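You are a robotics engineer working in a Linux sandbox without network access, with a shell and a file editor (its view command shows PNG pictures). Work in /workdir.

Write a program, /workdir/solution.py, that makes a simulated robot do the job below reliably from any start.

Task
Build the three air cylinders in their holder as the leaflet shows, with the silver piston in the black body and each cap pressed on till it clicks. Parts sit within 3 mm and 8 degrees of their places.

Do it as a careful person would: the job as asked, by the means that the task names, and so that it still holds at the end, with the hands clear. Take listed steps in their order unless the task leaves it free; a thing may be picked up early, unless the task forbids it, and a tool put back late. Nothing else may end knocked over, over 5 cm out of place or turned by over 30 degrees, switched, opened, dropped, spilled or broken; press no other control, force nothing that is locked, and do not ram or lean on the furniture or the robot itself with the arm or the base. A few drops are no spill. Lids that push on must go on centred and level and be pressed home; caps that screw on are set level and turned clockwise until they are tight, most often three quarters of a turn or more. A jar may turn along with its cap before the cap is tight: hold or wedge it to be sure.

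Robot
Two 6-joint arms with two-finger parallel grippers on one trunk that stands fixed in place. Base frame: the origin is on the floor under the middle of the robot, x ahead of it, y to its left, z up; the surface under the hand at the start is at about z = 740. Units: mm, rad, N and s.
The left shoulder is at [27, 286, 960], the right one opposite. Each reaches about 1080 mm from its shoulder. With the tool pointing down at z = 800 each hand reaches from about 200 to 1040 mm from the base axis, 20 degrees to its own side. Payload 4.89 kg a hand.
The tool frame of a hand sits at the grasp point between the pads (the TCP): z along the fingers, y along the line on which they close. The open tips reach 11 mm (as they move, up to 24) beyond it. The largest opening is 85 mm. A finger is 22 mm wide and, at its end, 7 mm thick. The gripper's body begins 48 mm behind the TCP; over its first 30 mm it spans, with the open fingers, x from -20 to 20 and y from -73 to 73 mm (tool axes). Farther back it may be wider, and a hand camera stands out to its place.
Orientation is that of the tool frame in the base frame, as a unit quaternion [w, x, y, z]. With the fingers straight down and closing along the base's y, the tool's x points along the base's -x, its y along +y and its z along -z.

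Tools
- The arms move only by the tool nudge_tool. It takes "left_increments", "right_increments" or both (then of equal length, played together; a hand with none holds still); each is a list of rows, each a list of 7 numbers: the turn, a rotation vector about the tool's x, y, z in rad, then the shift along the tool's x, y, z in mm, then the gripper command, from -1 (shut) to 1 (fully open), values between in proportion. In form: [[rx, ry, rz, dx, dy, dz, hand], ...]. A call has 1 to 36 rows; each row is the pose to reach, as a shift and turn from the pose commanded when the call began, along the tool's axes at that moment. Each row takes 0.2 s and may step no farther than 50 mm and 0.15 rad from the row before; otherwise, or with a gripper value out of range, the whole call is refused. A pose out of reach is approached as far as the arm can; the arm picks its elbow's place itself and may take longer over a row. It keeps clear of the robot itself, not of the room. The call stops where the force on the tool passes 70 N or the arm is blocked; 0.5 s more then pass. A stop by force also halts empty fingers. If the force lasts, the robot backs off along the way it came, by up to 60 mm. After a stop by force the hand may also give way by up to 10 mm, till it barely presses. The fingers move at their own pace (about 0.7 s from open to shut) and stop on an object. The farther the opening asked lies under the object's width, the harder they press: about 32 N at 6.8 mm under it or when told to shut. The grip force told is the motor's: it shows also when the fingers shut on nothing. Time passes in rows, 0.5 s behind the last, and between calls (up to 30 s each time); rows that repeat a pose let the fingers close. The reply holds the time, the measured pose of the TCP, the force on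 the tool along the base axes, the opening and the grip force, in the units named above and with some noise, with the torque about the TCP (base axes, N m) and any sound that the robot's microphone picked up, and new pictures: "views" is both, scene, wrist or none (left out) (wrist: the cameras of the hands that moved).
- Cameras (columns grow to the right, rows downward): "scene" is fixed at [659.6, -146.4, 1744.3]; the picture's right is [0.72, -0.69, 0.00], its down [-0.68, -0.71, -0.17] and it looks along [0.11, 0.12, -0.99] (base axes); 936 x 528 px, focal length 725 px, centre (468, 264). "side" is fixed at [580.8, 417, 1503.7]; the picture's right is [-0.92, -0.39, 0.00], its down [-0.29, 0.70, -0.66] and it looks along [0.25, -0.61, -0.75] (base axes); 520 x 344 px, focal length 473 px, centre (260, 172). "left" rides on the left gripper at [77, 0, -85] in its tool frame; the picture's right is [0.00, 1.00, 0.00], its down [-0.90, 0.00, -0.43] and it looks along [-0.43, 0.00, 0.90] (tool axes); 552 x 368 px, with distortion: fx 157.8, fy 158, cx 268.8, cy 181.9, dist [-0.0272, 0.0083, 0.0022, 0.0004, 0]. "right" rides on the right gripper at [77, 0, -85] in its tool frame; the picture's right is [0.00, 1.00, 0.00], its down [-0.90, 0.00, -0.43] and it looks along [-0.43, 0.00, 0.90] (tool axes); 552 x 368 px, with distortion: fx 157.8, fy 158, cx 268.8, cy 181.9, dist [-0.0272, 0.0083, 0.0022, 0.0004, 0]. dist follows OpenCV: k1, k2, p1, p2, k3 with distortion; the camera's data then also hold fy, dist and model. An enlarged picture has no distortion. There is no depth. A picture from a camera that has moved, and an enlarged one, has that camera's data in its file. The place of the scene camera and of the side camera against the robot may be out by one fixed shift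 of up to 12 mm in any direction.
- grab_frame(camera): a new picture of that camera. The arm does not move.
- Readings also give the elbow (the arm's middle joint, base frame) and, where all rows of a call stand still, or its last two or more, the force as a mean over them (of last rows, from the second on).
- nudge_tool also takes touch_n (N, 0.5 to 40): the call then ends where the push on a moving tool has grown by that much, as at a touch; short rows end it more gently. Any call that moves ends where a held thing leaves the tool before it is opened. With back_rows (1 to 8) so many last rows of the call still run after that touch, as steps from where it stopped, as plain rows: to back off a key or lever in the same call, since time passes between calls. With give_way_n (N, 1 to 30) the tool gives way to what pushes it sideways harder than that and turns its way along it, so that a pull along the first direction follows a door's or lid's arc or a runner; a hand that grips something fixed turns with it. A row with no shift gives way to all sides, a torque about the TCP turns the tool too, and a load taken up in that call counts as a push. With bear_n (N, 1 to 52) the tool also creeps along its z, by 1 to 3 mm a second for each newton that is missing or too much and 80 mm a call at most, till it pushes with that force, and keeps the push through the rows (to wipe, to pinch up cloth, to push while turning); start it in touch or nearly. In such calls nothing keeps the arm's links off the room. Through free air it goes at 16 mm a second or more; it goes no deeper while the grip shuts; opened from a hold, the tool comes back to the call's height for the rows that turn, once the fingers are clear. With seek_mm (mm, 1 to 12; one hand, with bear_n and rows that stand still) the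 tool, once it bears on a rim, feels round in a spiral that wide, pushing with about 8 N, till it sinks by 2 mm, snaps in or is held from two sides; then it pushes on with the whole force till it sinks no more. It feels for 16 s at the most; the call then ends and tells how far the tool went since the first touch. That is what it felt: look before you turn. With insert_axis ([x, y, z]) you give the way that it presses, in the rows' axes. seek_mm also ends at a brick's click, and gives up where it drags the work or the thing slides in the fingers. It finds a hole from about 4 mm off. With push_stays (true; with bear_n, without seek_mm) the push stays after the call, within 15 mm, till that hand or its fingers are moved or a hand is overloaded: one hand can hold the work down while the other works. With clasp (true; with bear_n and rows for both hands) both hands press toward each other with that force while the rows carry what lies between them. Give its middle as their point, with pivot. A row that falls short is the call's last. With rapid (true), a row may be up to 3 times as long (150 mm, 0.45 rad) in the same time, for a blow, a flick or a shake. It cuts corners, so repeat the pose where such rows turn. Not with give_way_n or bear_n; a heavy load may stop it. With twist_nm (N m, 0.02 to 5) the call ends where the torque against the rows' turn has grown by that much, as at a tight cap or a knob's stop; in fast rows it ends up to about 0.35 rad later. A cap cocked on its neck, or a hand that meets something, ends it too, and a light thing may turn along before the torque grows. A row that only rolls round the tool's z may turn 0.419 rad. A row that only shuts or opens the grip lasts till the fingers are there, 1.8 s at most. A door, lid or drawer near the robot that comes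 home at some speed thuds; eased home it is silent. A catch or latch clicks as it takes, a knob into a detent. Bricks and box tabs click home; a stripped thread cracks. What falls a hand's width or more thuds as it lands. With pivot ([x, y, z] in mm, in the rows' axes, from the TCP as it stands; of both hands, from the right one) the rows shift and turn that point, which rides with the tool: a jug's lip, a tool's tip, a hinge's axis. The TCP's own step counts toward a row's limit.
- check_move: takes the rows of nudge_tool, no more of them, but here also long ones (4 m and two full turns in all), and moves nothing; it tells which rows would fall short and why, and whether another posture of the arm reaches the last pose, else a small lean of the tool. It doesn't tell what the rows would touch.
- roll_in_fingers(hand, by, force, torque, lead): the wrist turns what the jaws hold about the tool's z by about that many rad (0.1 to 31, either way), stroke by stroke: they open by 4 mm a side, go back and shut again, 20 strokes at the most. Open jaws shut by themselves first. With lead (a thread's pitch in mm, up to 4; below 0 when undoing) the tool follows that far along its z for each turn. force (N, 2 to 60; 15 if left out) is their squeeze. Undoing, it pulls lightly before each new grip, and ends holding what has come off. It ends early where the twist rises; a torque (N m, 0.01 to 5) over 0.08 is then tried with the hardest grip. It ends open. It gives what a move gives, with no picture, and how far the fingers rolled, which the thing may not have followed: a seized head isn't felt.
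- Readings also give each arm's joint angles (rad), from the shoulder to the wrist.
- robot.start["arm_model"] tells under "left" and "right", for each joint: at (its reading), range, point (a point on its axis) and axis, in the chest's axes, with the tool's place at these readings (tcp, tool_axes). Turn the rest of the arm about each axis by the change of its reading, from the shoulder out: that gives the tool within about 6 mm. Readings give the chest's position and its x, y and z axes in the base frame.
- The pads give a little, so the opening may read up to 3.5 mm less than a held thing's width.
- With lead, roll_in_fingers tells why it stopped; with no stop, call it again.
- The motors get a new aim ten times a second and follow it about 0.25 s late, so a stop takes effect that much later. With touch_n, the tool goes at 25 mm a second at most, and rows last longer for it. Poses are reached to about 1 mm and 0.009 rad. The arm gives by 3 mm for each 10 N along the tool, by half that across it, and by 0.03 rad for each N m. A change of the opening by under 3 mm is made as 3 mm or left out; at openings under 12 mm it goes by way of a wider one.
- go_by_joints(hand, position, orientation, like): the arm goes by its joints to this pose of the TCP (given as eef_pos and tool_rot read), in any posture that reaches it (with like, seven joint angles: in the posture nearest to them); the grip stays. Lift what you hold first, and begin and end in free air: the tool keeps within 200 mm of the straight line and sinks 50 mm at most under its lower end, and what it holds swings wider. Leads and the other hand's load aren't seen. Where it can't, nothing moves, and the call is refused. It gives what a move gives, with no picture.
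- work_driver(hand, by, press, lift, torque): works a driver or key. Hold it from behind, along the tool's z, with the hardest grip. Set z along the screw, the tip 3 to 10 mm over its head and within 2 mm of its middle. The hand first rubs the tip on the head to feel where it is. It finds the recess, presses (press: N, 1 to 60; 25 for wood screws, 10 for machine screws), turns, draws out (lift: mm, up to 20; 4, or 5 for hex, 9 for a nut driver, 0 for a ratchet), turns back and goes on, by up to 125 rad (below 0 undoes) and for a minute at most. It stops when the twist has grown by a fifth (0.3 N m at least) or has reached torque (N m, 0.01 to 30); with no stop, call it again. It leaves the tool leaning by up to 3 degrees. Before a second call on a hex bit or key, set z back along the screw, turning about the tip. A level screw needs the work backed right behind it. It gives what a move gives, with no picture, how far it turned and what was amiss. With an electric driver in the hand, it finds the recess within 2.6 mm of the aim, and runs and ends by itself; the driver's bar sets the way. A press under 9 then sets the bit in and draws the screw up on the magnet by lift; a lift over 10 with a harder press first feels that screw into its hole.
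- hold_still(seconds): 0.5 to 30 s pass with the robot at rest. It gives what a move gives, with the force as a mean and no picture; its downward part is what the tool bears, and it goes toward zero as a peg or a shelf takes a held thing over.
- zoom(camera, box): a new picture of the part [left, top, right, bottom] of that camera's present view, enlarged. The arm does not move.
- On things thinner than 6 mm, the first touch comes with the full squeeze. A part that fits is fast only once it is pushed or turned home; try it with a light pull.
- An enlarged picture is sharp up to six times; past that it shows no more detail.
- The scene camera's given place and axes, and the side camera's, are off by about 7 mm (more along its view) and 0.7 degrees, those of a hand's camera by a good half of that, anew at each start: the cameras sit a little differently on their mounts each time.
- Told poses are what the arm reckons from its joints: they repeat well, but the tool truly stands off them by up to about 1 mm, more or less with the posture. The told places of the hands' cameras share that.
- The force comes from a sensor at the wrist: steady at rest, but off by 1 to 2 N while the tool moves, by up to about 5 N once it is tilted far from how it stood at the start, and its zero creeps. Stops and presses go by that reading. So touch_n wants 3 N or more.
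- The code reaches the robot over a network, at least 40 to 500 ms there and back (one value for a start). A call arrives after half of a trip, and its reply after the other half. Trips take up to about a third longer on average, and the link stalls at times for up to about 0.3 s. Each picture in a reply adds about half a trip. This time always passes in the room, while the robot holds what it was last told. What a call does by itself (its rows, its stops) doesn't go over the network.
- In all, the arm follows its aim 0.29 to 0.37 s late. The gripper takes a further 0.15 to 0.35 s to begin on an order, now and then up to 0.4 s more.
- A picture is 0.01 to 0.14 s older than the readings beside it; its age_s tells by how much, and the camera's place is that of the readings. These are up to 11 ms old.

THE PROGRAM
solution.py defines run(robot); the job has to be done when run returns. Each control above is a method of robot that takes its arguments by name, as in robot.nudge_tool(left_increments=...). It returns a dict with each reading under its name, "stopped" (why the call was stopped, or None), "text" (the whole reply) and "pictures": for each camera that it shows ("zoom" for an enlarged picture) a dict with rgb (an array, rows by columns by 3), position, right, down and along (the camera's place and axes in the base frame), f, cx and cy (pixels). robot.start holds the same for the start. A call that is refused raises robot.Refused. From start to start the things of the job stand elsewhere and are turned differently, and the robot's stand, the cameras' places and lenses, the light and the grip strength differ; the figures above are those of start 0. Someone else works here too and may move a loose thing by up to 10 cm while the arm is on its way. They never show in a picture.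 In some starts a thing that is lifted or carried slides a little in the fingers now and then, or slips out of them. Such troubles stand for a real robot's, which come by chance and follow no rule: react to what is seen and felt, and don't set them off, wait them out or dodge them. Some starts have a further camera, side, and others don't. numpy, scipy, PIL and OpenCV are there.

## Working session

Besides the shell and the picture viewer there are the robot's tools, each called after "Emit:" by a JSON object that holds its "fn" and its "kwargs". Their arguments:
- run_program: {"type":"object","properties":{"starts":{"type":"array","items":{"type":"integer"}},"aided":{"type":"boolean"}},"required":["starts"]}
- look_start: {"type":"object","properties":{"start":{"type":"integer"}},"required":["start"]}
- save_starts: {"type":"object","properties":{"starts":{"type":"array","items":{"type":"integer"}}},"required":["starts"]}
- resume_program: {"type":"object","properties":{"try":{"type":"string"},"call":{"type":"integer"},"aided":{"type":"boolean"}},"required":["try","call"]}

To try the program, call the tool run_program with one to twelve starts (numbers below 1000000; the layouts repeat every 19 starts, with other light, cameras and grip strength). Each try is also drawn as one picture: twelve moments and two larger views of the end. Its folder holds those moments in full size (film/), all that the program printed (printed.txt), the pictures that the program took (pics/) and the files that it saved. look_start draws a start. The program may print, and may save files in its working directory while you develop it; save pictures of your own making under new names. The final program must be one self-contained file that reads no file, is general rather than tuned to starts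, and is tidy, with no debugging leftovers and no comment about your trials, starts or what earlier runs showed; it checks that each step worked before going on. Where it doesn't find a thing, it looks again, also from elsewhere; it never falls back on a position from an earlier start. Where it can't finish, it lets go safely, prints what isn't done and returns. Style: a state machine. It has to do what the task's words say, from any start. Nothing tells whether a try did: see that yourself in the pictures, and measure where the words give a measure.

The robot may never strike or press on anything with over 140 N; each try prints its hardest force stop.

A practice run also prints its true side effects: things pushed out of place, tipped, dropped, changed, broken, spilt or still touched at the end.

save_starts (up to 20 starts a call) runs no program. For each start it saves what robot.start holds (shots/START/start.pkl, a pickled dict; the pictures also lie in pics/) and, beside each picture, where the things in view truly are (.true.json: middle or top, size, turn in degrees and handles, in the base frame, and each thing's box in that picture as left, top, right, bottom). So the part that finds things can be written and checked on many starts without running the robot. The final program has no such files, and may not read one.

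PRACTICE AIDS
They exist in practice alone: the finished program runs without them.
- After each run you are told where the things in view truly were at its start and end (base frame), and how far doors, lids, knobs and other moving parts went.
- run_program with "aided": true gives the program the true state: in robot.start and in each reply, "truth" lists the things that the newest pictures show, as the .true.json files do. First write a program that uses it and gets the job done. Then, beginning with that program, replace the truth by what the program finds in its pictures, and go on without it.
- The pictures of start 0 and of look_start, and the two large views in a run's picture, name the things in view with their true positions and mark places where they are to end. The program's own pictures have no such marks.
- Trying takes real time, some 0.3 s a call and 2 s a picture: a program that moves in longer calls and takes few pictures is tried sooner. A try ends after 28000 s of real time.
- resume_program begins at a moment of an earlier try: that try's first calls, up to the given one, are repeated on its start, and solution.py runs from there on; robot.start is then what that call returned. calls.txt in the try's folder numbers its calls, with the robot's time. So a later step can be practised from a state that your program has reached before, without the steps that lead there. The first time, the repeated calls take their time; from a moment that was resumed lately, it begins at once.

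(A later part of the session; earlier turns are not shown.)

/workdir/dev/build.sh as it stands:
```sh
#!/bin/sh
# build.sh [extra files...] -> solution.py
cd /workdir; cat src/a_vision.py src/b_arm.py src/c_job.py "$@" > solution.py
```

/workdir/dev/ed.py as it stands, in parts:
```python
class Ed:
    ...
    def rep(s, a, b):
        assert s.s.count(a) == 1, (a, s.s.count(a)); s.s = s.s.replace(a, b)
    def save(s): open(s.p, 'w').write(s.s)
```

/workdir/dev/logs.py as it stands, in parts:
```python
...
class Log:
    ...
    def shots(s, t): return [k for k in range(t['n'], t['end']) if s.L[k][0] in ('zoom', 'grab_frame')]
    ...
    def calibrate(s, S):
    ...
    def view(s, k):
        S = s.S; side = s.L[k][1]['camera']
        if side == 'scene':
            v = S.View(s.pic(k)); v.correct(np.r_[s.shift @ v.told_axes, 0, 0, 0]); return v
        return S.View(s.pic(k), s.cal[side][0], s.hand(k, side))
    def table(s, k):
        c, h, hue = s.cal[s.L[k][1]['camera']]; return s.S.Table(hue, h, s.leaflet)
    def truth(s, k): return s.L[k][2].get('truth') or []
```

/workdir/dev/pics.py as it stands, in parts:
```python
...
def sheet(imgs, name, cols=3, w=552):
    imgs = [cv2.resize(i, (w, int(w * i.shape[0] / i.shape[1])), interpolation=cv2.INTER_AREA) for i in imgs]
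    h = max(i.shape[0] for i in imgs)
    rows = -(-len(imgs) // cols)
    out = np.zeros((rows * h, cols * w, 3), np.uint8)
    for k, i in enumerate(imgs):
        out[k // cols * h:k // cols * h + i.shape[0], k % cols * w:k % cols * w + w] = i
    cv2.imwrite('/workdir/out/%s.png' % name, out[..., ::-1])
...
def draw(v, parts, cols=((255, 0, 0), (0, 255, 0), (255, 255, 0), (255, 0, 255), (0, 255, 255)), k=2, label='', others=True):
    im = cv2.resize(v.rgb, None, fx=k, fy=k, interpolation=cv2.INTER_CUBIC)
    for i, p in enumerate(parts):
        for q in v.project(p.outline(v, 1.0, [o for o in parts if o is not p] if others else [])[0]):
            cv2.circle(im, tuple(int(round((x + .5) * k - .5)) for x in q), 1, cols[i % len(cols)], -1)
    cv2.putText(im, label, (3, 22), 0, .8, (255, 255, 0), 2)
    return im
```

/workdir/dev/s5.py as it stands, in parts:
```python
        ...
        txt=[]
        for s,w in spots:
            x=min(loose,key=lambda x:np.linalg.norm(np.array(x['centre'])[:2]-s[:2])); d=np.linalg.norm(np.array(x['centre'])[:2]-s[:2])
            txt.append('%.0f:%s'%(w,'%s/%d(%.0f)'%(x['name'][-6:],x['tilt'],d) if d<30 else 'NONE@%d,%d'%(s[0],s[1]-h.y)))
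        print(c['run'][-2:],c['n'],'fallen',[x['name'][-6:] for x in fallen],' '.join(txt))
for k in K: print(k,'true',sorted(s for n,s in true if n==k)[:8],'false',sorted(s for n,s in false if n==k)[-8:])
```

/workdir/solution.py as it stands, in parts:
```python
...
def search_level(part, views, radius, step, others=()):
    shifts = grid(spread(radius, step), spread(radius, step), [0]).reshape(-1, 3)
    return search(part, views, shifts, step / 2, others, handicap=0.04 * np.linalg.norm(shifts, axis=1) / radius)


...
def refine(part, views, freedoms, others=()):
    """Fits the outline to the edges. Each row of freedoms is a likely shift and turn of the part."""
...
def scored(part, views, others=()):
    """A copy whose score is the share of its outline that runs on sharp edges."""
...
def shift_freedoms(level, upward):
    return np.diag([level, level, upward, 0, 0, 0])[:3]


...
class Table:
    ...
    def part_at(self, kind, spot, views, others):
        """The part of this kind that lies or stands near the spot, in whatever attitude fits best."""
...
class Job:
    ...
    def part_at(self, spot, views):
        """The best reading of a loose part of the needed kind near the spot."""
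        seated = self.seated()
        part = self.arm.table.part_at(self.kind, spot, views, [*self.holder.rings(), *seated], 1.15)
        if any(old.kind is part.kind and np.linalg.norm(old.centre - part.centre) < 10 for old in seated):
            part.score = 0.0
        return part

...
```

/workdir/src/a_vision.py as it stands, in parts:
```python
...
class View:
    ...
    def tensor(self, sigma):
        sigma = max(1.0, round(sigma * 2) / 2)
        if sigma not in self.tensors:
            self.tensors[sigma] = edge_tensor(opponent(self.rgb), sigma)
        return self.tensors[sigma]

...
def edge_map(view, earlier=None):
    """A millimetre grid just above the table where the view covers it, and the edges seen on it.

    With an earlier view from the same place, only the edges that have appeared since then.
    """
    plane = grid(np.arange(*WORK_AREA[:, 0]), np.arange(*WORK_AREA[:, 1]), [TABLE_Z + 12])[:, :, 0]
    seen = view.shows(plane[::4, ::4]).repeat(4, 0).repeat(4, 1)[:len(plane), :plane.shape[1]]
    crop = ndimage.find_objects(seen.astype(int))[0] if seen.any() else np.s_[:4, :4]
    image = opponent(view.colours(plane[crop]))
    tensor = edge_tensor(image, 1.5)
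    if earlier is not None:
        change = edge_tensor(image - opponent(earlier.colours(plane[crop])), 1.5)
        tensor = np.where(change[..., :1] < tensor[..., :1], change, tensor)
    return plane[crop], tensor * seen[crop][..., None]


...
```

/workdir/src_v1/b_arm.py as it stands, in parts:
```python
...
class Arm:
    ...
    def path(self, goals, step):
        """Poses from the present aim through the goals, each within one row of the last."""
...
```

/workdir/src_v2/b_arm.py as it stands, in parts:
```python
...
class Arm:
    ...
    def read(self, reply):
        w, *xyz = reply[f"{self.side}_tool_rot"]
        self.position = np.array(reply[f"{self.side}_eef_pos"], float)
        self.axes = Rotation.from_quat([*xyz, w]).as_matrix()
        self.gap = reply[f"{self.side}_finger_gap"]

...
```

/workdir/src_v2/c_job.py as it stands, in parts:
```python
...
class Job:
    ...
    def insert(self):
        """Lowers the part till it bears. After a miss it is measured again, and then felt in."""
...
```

```bash
cd /workdir; python - <<'E'
import sys; sys.path.insert(0,'dev')
from ed import Ed
e=Ed('src/a_vision.py')
e.rep("""        tensor = np.where(change[..., :1] < tensor[..., :1], change, tensor)
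""","""        tensor *= change[..., :1] > 0.5 * tensor[..., :1]
""")
e.save()
s=open('dev/s5.py').read()
s=s.replace("        for s,w in spots:\n","        for s,w in spots:\n            if w<100: continue\n").replace("[x['name'][-6:] for x in fallen]","len(fallen)").replace("'NONE@%d,%d'","'?%d,%d'").replace("x['name'][-6:]","x['name'][-3:]")
s=s[:s.index("for k in K: print")]
open('dev/s5.py','w').write(s)
E
cat dev/ed.py; sh dev/build.sh; cd dev; python s5.py | cut -c1-130
```

```text
class Ed:
    def __init__(s, p): s.p = '/workdir/src/' + p; s.s = open(s.p).read()
    def sub(s, a, b, new):
        i = s.s.index(a); j = s.s.index(b, i + 1); s.s = s.s[:i] + new + s.s[j:]
    def rep(s, a, b):
        assert s.s.count(a) == 1, (a, s.s.count(a)); s.s = s.s.replace(a, b)
    def save(s): open(s.p, 'w').write(s.s)
30 71 fallen [] 342:NONE@584,-332 503:NONE@584,203 10:NONE@569,-184 4:NONE@579,-398 60:NONE@592,-441 23:NONE@593,83 4:NONE@591,-64
30 192 fallen ['piston'] 350:NONE@585,-316 5:NONE@565,-214 6:NONE@565,-158 4:NONE@561,40 5:NONE@564,80 580:NONE@584,216 11:NONE@57
30 358 fallen [] 409:NONE@586,-351 5:NONE@561,91 2:NONE@562,141 546:NONE@584,211 10:NONE@567,303 1:NONE@583,-97 74:NONE@594,76 23:
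30 405 fallen [] 291:NONE@584,-331 555:NONE@582,211 4:NONE@562,575 3:NONE@572,-182 2:NONE@572,-102 6:NONE@576,388 68:NONE@593,-426
30 445 fallen [] 267:NONE@584,-331 3:NONE@562,27 485:NONE@581,201 9:NONE@572,-4 2:NONE@575,333 76:NONE@592,-419 28:NONE@587,282 34
30 480 fallen ['spring'] 395:NONE@588,-306 857:NONE@618,253 2:NONE@571,-4 11:NONE@581,-395 5:NONE@582,86 61:NONE@595,-427 23:NONE@
30 524 fallen ['spring'] 238:NONE@583,-324 2:NONE@561,-285 560:NONE@585,210 10:NONE@567,533 7:NONE@576,-387 4:NONE@575,425 3:NONE@
30 550 fallen ['spring'] 292:NONE@584,-329 4:NONE@561,46 3:NONE@562,122 562:NONE@583,194 6:NONE@576,-391 73:NONE@596,-225 103:NONE
30 606 fallen ['spring'] 325:NONE@586,-327 2:NONE@561,-239 7:NONE@563,-187 5:NONE@563,79 620:NONE@584,212 2:NONE@571,343 3:NONE@58
30 635 fallen ['spring'] 426:NONE@585,-349 560:NONE@583,209 1:NONE@563,307 6:NONE@572,365 3:NONE@575,109 54:NONE@594,64 152:NONE@6
30 704 fallen ['spring'] 168:NONE@583,-310 10:spring/90(22) 10:NONE@564,113 598:NONE@584,206 60:NONE@591,-429 98:NONE@594,-367 67:
30 751 fallen ['spring'] 259:NONE@583,-327 4:NONE@563,98 574:NONE@584,212 10:NONE@572,-386 3:NONE@569,139 77:NONE@595,370 117:NONE
30 787 fallen ['spring', 'er cap'] 272:NONE@584,-323 6:NONE@563,119 597:NONE@583,203 2:NONE@561,291 2:NONE@571,-234 6:NONE@577,74 
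31 53 fallen [] 36:NONE@593,133 36:NONE@596,177 21:NONE@597,412 10:NONE@598,-1 3:NONE@613,351 5:NONE@645,128 12:spring/0(2) 10:NON
31 129 fallen ['piston'] 61:NONE@593,134 27:NONE@589,171 7:NONE@600,51 11:NONE@601,490 3:NONE@600,32 6:NONE@607,-140 6:NONE@626,35
31 253 fallen ['piston'] 18:NONE@588,170 46:NONE@597,128 9:NONE@595,202 7:NONE@600,456 3:NONE@604,547 33:NONE@626,353 9:NONE@640,1
31 294 fallen [] 14:NONE@593,136 23:NONE@593,182 10:NONE@600,108 2:NONE@600,-244 9:NONE@602,546 26:NONE@617,352 7:NONE@609,-138 66
31 339 fallen ['piston'] 3:NONE@577,158 70:NONE@595,134 4:NONE@599,183 13:NONE@600,259 4:NONE@599,310 4:NONE@616,352 7:er cap/0(26
31 449 fallen [] 4:NONE@562,46 55:NONE@591,132 43:NONE@590,173 2:NONE@596,-349 5:NONE@602,328 13:er cap/0(26) 39:er cap/0(24) 8:er
31 662 fallen ['spring'] 127:NONE@594,151 11:NONE@600,31 3:NONE@599,87 13:NONE@602,432 5:NONE@604,547 11:NONE@614,351 18:er cap/0(
31 700 fallen ['spring'] 57:NONE@593,129 62:NONE@591,173 7:NONE@598,-331 12:NONE@600,325 9:NONE@603,357 1434:er cap/0(12) 9:er cap
31 733 fallen ['spring', 'er cap'] 75:NONE@595,135 30:NONE@594,177 15:NONE@602,260 7:er cap/0(26) 8:er cap/0(30) 25:NONE@678,352 3
32 53 fallen [] 5:NONE@566,-221 131:NONE@742,476 21:r body/0(4) 9:NONE@767,355 5:NONE@797,471 55:NONE@824,463 13:NONE@823,-53 13:p
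32 80 fallen [] 3:NONE@577,294 8:NONE@584,-295 14:NONE@603,391 38:NONE@709,478 14:r body/0(4) 83:NONE@747,470 29:NONE@768,355 94:N
32 126 fallen [] 2:NONE@562,-237 20:NONE@571,-219 5:NONE@579,312 20:NONE@591,-231 5:NONE@603,391 34:NONE@616,357 15:NONE@656,356 8
32 202 fallen ['piston'] 18:NONE@598,-252 5:NONE@603,390 24:NONE@618,357 18:NONE@656,356 74:NONE@725,356 5:NONE@706,464 165:NONE@7
32 502 fallen ['piston'] 7:NONE@568,-220 2:NONE@574,-270 4:NONE@577,295 6:NONE@591,-230 11:NONE@599,-261 6:NONE@602,470 14:NONE@65
32 525 fallen ['piston'] 3:NONE@576,-266 13:NONE@589,-227 7:NONE@598,-266 13:NONE@603,405 33:NONE@653,356 2:NONE@693,579 88:NONE@7
32 566 fallen ['piston'] 42:NONE@583,-225 9:NONE@603,471 4:NONE@605,404 6:NONE@619,357 2:NONE@635,356 14:NONE@659,356 5:NONE@693,4
33 53 fallen [] 415:NONE@583,-397 35:NONE@566,190 453:NONE@593,293 2:NONE@572,-210 13:NONE@586,519 39:NONE@592,22 39:NONE@592,389 
33 114 fallen [] 221:NONE@587,-432 123:NONE@591,-326 1:NONE@560,-235 16:NONE@566,186 63:NONE@584,206 43:NONE@576,243 817:NONE@738,
33 163 fallen ['piston'] 292:NONE@582,-358 15:NONE@570,196 228:NONE@579,287 4:NONE@570,167 6:NONE@580,42 76:NONE@597,-421 10:NONE@
33 242 fallen [] 421:NONE@584,-415 6:NONE@564,217 56:NONE@581,248 201:NONE@579,300 72:NONE@588,164 8:NONE@575,156 25:NONE@588,202 
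33 330 fallen [] 331:NONE@585,-386 13:NONE@565,211 258:NONE@579,284 29:NONE@588,95 39:NONE@591,195 31:NONE@590,391 11:NONE@588,515
33 376 fallen [] 374:NONE@583,-386 91:NONE@576,230 333:NONE@591,312 29:NONE@591,-465 67:NONE@594,35 3:NONE@585,528 39:NONE@593,137
33 430 fallen [] 3:NONE@560,-573 6:NONE@563,-471 263:NONE@582,-390 4:NONE@563,-325 15:NONE@566,210 6:NONE@564,240 195:NONE@580,299
33 469 fallen ['er cap'] 13:NONE@566,-472 178:NONE@583,-413 128:NONE@579,-353 2:NONE@561,27 478:NONE@591,302 33:NONE@591,403 9:NON
33 566 fallen ['er cap'] 210:NONE@583,-393 1073:NONE@749,327 1:NONE@569,-331 57:NONE@586,-470 24:NONE@591,391 35:NONE@591,195 21:N
33 678 fallen ['r body', 'piston', 'spring', 'er cap', 'er cap'] 6:NONE@563,-543 3:NONE@561,-455 29:NONE@567,-407 4:NONE@561,-373 
34 56 fallen ['r body'] 13:spring/0(8) 14:NONE@731,469 3149:r body/33(3) 14:r body/0(1) 6:NONE@807,463 24:NONE@856,84 3:NONE@879,4
34 142 fallen [] 12:spring/0(8) 2435:NONE@818,0 10:NONE@806,473 287:NONE@862,-93 1:NONE@867,477 11:spring/0(7)
34 185 fallen ['piston'] 15:spring/0(7) 15:NONE@730,468 32:NONE@764,469 1879:NONE@837,3 18:NONE@807,469 288:NONE@862,-94 4:NONE@86
34 254 fallen ['piston'] 11:spring/0(8) 30:NONE@762,467 9:er cap/0(2) 15:NONE@790,475 1874:NONE@837,3 1379:piston/99(7) 7:NONE@814
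34 281 fallen ['piston'] 13:spring/0(8) 10:NONE@732,469 1407:piston/99(6) 30:NONE@762,468 14:er cap/0(21) 11:er cap/0(3) 1866:NONE
34 419 fallen ['piston'] 7:spring/0(8) 3:NONE@739,467 1439:piston/99(6) 27:NONE@762,468 132:er cap/0(26) 14:er cap/0(3) 1880:NONE@
34 506 fallen ['piston'] 20:NONE@602,114 2782:NONE@815,-14 16:er cap/180(2) 474:spring/0(6) 1634:piston/99(11) 28:NONE@763,468 14:
35 86 fallen [] 1885:r body/180(12) 25:NONE@740,463 1359:NONE@807,7 2:NONE@783,475 21:spring/0(8) 4:NONE@809,461 5:spring/0(9) 23:
35 289 fallen ['r body'] 433:spring/0(6) 1873:r body/90(12) 48:NONE@746,466 2:NONE@779,454 1502:NONE@810,4 9:spring/0(7) 11:spring
35 366 fallen ['r body', 'piston'] 435:spring/0(6) 1858:r body/90(12) 56:NONE@751,464 16:NONE@781,453 1496:NONE@810,3 1427:piston/
35 415 fallen ['piston', 'r body', 'piston'] 427:spring/0(6) 1856:r body/90(12) 3:NONE@754,459 8:NONE@780,453 1642:NONE@816,5 1427
35 502 fallen ['r body', 'piston'] 191:spring/0(6) 1857:r body/90(12) 8:NONE@718,476 18:NONE@741,466 1675:NONE@817,5 1433:piston/9
red body true [0.89, 0.91, 0.91, 0.91, 0.91, 0.93, 0.93, 0.94] false [0.51]
black body true [0.55, 0.76, 0.8, 0.82, 0.82, 0.83, 0.83, 0.83] false []
silver body true [0.34, 0.45, 0.5, 0.5, 0.71, 0.72, 0.78, 0.8] false [0.32, 0.35]
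black piston true [0.73, 0.73, 0.75, 0.76, 0.76, 0.76, 0.76, 0.76] false [0.3, 0.3, 0.31, 0.31, 0.31, 0.31, 0.33, 0.38]
silver piston true [0.78, 0.79, 0.8, 0.82, 0.83, 0.84, 0.84, 0.88] false [0.46, 0.46, 0.46, 0.46, 0.47, 0.47, 0.48, 0.48]
spring true [0.53, 0.7, 0.7, 0.7, 0.7, 0.7, 0.71, 0.71] false [0.53, 0.54, 0.54, 0.54, 0.54, 0.56, 0.56, 0.72]
cap true [0.71, 0.77, 0.79, 0.81, 0.81, 0.81, 0.81, 0.81] false [0.76]Traceback (most recent call last):
  File "<stdin>", line 3, in <module>
  File "/workdir/dev/ed.py", line 2, in __init__
    def __init__(s, p): s.p = '/workdir/src/' + p; s.s = open(s.p).read()
                                                         ~~~~^^^^^
FileNotFoundError: [Errno 2] No such file or directory: '/workdir/src/src/a_vision.py'
```

```bash
cd /workdir; python - <<'E' && sh dev/build.sh && cd dev && python s5.py > ../out/s5.txt; wc /workdir/out/s5.txt; cut -c1-110 /workdir/out/s5.txt | head -c 4000
import sys; sys.path.insert(0,'dev')
from ed import Ed
e=Ed('a_vision.py')
e.rep("""        tensor = np.where(change[..., :1] < tensor[..., :1], change, tensor)
""","""        tensor *= change[..., :1] > 0.5 * tensor[..., :1]
""")
e.save()
s=open('dev/s5.py').read()
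s=s.replace("        for s,w in spots:\n","        for s,w in spots:\n            if w<100: continue\n").replace("[x['name'][-6:] for x in fallen]","len(fallen)").replace("'NONE@%d,%d'","'?%d,%d'").replace("x['name'][-6:]","x['name'][-3:]").replace("'fallen',","")
s=s[:s.index("for k in K: print")]
open('dev/s5.py','w').write(s)
E
```

```text
  51  371 3380 /workdir/out/s5.txt
30 71 0 911:?808,517 165:?847,43 108:?866,115 2349:ody/180(4) 150:?1048,-166
30 192 1 171:?576,190 1557:ton/99(1) 418:?765,509 180:?832,481 108:?808,-30 309:?855,67 241:?885,543 281:?1050
30 358 0 153:?577,178 594:cap/0(7) 899:?813,512 320:?851,60 110:?837,-32 107:?888,-84 255:?1052,-159
30 405 0 119:?573,167 554:cap/0(5) 1021:?816,511 105:ing/0(4) 383:?853,72 128:?837,-34 103:?888,-83 287:?1054,
30 445 0 152:?574,190 475:cap/0(3) 1055:?807,515 517:ing/0(4) 250:?864,85 111:?887,-83 216:?1052,-158
30 480 1 133:?577,175 448:cap/0(6) 206:?724,492 711:ing/90(2) 375:?815,494 193:?824,43 127:?860,119 251:?874,5
30 524 1 470:cap/0(5) 670:ing/90(4) 997:?811,512 386:?847,73 104:?836,-33 111:?887,-81 261:?1053,-159
30 550 1 124:?576,175 509:cap/0(3) 669:ing/90(4) 926:?816,513 382:?847,61 121:?829,-33 126:?888,-75 145:?1076,
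30 606 1 179:?575,194 471:cap/0(2) 720:ing/90(3) 995:?817,513 363:?857,71 126:?838,-34 129:?886,-85 260:?1052,
30 635 1 102:?583,-411 126:?575,170 475:cap/0(3) 921:?801,509 116:?838,-37 158:?833,38 141:?863,116 271:?1060,
30 704 1 118:?582,165 466:cap/0(4) 750:?808,524 1163:cap/0(8) 193:?843,485 152:?831,37 169:?868,103
30 751 1 173:?573,193 1017:cap/180(4) 101:?718,530 919:?816,511 120:?794,95 500:?858,61 105:?834,-32 108:?1075
30 787 2 166:?576,163 1910:cap/90(5) 981:?813,515 527:?858,62 297:?1044,-171
31 53 0 168:?750,486 114:?839,489 1978:ody/0(18)
31 129 1 162:?740,485 1766:ton/99(9) 181:?827,-41 115:?845,-99 102:?831,479 775:?877,36
31 253 1 704:ton/0(4) 162:?748,485 2157:ton/69(27) 128:?821,-42
31 294 0 696:ton/0(4) 500:ton/0(8) 208:?750,489 932:?869,19 149:?887,555
31 339 1 1614:ton/99(2) 167:?748,483 181:?829,-39 762:?878,35
31 449 0 153:?744,483 300:ing/0(4) 149:?824,-41 740:?879,36
31 662 1 664:ing/90(5) 129:?745,484 175:?821,-39 727:?880,35 115:?887,561 121:?1056,-464
31 700 1 1483:cap/0(12) 650:ing/90(5) 193:?746,491 275:?795,-96 723:?881,35 101:?959,-217 124:?1053,-460
31 733 2 666:ing/90(5) 152:?749,484 1389:cap/11(10) 381:?811,-98 143:?825,-39 753:?878,34 119:?865,558 124:?95
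32 53 0 1157:ody/0(6)
32 80 0 1176:ody/0(4)
32 126 0 1201:ody/0(12)
32 202 1 1156:ton/95(4)
32 502 1 1204:ton/95(4)
32 525 1 1192:ton/95(4)
32 566 1 1183:ton/95(4)
33 53 0 1300:ody/0(3)
33 114 0 114:?846,-32 748:ody/0(10)
33 163 1 168:?841,-32 106:?852,-96 1319:ton/99(4)
33 242 0 202:?797,77 146:?840,-31
33 330 0 215:?798,86 167:?839,-31 117:ing/0(2)
33 376 0 743:cap/0(8) 160:?795,86
33 430 0 1059:cap/180(7) 188:?796,88 244:?864,47
33 469 1 1804:cap/90(9) 258:?798,77 204:?879,52
33 566 1 1833:cap/90(9) 193:?795,85 713:?874,-35 202:?876,47
33 678 5 4584:ody/90(26) 188:?796,86 479:?877,-38 159:?878,51 114:?935,-184
34 56 1 2932:ody/33(3)
34 142 0 1067:ton/0(29) 527:?876,47
34 185 1 462:?798,-46 532:?876,47 1024:ton/95(11)
34 254 1 466:?798,-46 1396:ton/99(7) 525:?876,47
34 281 1 1380:ton/99(6) 457:?798,-46 535:?876,47
34 419 1 1400:ton/99(6) 475:?798,-46 538:?876,47
34 506 1 1169:cap/180(17) 495:ing/0(6) 1430:ton/99(5) 598:?877,45
35 86 0 1870:ody/180(12) 274:?797,38 420:?799,-30
35 289 1 434:ing/0(6) 1927:ody/90(12) 718:?798,-3
35 366 2 437:ing/0(6) 1908:ody/90(12) 715:?798,-3 1452:ton/99(1) 170:?879,-99
35 415 3 426:ing/0(6) 1905:ody/90(12) 707:?798,-3 1451:ton/99(1) 169:?879,-99 1192:ton/95(8)
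35 502 2 1905:ody/90(12) 707:?798,-4 1456:ton/99(1) 175:?879,-100
```

```bash
cd /workdir; python - <<'E'
import re,glob,collections
D=collections.defaultdict(list)
for f in glob.glob('runs/00[67]*/printed.txt'):
    for l in open(f):
        m=re.match(r'\s*\d+ #\d+ (.*?)\d verify .*, ([\d.]+)\)\]',l)
        if m: D[m[1]].append(float(m[2]))
for k,v in D.items(): print(k,len(v),sorted(v)[:10])
E
grep -n "#78[0-9]\|#77[0-9]" -A1 runs/007_start30/printed.txt | cut -c1-170 | head; cat dev/pics.py
```

```text
red body 10 [0.96, 0.97, 0.97, 0.97, 0.97, 0.98, 0.98, 0.98, 1.0, 1.0]
black body 10 [0.92, 0.93, 0.95, 0.95, 0.96, 0.96, 0.96, 0.97, 0.98, 0.98]
silver body 9 [0.92, 0.93, 0.94, 0.95, 0.95, 0.96, 0.96, 0.97, 0.97]
black piston 18 [0.78, 0.78, 0.79, 0.79, 0.81, 0.81, 0.81, 0.81, 0.82, 0.82]
silver piston 9 [0.85, 0.86, 0.87, 0.87, 0.87, 0.87, 0.88, 0.9, 0.91]
spring 25 [0.67, 0.72, 0.98, 1.03, 1.05, 1.06, 1.07, 1.07, 1.08, 1.08]
cap 24 [0.94, 0.95, 0.95, 0.95, 0.96, 0.96, 0.96, 0.97, 0.97, 0.97]
208: 1630 #772 cap1 pick gap 38.8
209: 1642 #776 cap1 set_down [ 729. -250.  760.] cca/90:0.70 yaw -0.95 lean -0.96
210: 1648 #780 cap1 locate right lean -0.80 yaw 2.19 cost 14 [ 732. -249.  760.] cca/90:0.83 -> PICK | 90:0.83 90:0.64 121:0.34 49:0.34 46:0.27 0:0.28
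211-      truth [([841.0, -91.0, 779.0], 0, -112.0), ([1007.0, -412.0, 747.0], 0, -77.0), ([732.0, -249.0, 760.0], 90, 35.0)]
212: 1658 #784 cap1 pick gap 52.0
213-Setback in pick: the cap is no longer where it was
214: 1660 #786 cap1 recover 
215: 1664 #787 cap1 survey cca:0.93 ssp:0.42
216- 1693 #804 cap1 locate right lean 0.15 yaw 0.01 cost 9 [1006. -411.  747.] cca:0.97 -> PICK | 162:0.44 165:0.50 0:0.97
import json, glob, os, numpy as np, cv2
def pic(path):
    d = json.load(open(path.replace('.png', '.json')))
    d['rgb'] = cv2.imread(path)[..., ::-1].copy()
    return d
def allpics(run):
    return sorted(glob.glob('/workdir/runs/%s/pics/*.png' % run))
def sheet(imgs, name, cols=3, w=552):
    imgs = [cv2.resize(i, (w, int(w * i.shape[0] / i.shape[1])), interpolation=cv2.INTER_AREA) for i in imgs]
    h = max(i.shape[0] for i in imgs)
    rows = -(-len(imgs) // cols)
    out = np.zeros((rows * h, cols * w, 3), np.uint8)
    for k, i in enumerate(imgs):
        out[k // cols * h:k // cols * h + i.shape[0], k % cols * w:k % cols * w + w] = i
    cv2.imwrite('/workdir/out/%s.png' % name, out[..., ::-1])
def by_call(run):
    """call number (as in the trace) -> picture path, for runs without a log"""
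    calls = [l.split() for l in open('/workdir/runs/%s/calls.txt' % run)]
    nums = [int(c[0]) for c in calls if c[3] in ('zoom', 'grab_frame')]
    ps = [p for p in allpics(run) if not os.path.basename(p).startswith('000_')]
    assert len(ps) == len(nums), (len(ps), len(nums))
    return dict(zip(nums, ps))
import re
def trace(run):
    out = []
    for l in open('/workdir/runs/%s/printed.txt' % run):
        m = re.match(r'\s*(\d+) #(\d+) (.*?)(\d?) (find_holder|calibrate|survey|search|locate|pick|align|insert|press|verify|recover|skip|finish)(.*)', l)
        if m: out.append(dict(n=int(m[2]), kind=m[3], seat=int(m[4] or 0), state=m[5], info=m[6].strip()))
    return out
class Offline:
    """hand views of a run that has no log"""
    def __init__(s, S, run):
        s.S, s.run, s.B, s.T = S, run, by_call(run), trace(run)
        s.lens = pic('/workdir/runs/%s/pics/000_left.png' % run)
        v = S.View(pic(s.B[3])); s.holder, _ = S.find_holder(v, S.WORK_AREA.mean(0), np.ptp(S.WORK_AREA, axis=0) / 2, 2, S.spread(0.5, 0.035))
        s.leaflet = S.find_leaflet(v, s.holder); s.cal = {}; s.scene_holder = s.holder
        ks = [k for k in sorted(s.B) if k > 3][:10]
        for side, kk in (('left', ks[:5]), ('right', ks[5:])):
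            views = [s.view(k, None, 85) for k in kk]
            c, h = S.refine_camera(views, s.holder)
            s.cal[side] = (c, h, np.median([S.table_hue(v, h) for v in views], 0))
        s.holder = h
        s.leaflet = S.replace(s.leaflet, x=s.leaflet.x + h.x - s.scene_holder.x, y=s.leaflet.y + h.y - s.scene_holder.y)
    def view(s, k, side, gap):
        S = s.S; p = pic(s.B[k]); v = S.View(p)
        cam = np.array([[0, 1, 0], [-0.9025, 0, -0.4306], [-0.4306, 0, 0.9025]]).T
        axes = v.told_axes @ cam.T; pos = v.told_position - axes @ [77, 0, -85]
        return S.View(p, s.cal[side][0] if side else np.zeros(6), (pos, axes, gap))
    def first(s, n): return min(k for k in s.B if k >= n)
def draw(v, parts, cols=((255, 0, 0), (0, 255, 0), (255, 255, 0), (255, 0, 255), (0, 255, 255)), k=2, label='', others=True):
    im = cv2.resize(v.rgb, None, fx=k, fy=k, interpolation=cv2.INTER_CUBIC)
    for i, p in enumerate(parts):
        for q in v.project(p.outline(v, 1.0, [o for o in parts if o is not p] if others else [])[0]):
            cv2.circle(im, tuple(int(round((x + .5) * k - .5)) for x in q), 1, cols[i % len(cols)], -1)
    cv2.putText(im, label, (3, 22), 0, .8, (255, 255, 0), 2)
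    return im
```

```bash
cd /workdir/dev; cat > s6.py <<'E'
from logs import *
import solution as S
g=Log('007_start30').calibrate(S)
t=[t for t in g.T if t['n']==780][0]; t2=[t for t in g.T if t['n']==784][0]
vs=[g.view(k) for k in g.shots(t)]; v=g.view(g.shots(t2)[0]); T=g.table(g.shots(t)[0])
p=T.part_at(S.CAP,np.array([732,-249,760.]),vs,[]); print(p.centre,p.axis,p.score, [S.scored(p,[w]).score for w in vs+[v]], g.truth(g.shots(t2)[0])[0]['centre'])
q=S.refine(S.search_level(p,[v],2,.5),vs+[v],S.shift_freedoms(3,.5)); print(q.centre,[S.scored(q,[w]).score for w in vs+[v]])
sheet([draw(w,[q]) for w in vs+[v]],'fits',3,500)
E
python s6.py
```

```text
[ 731.84491967 -249.08809004  760.39840676] [-0.58073193  0.81407923 -0.00504228] 0.8355638855144709 [0.7416879795396419, 0.9294397914892999, 0.23464049710904775] [841.0, -91.0, 762.0]
[ 731.77213062 -249.09190209  760.39954944] [0.7330226859257493, 0.9131253833880582, 0.26330257082992015]
```

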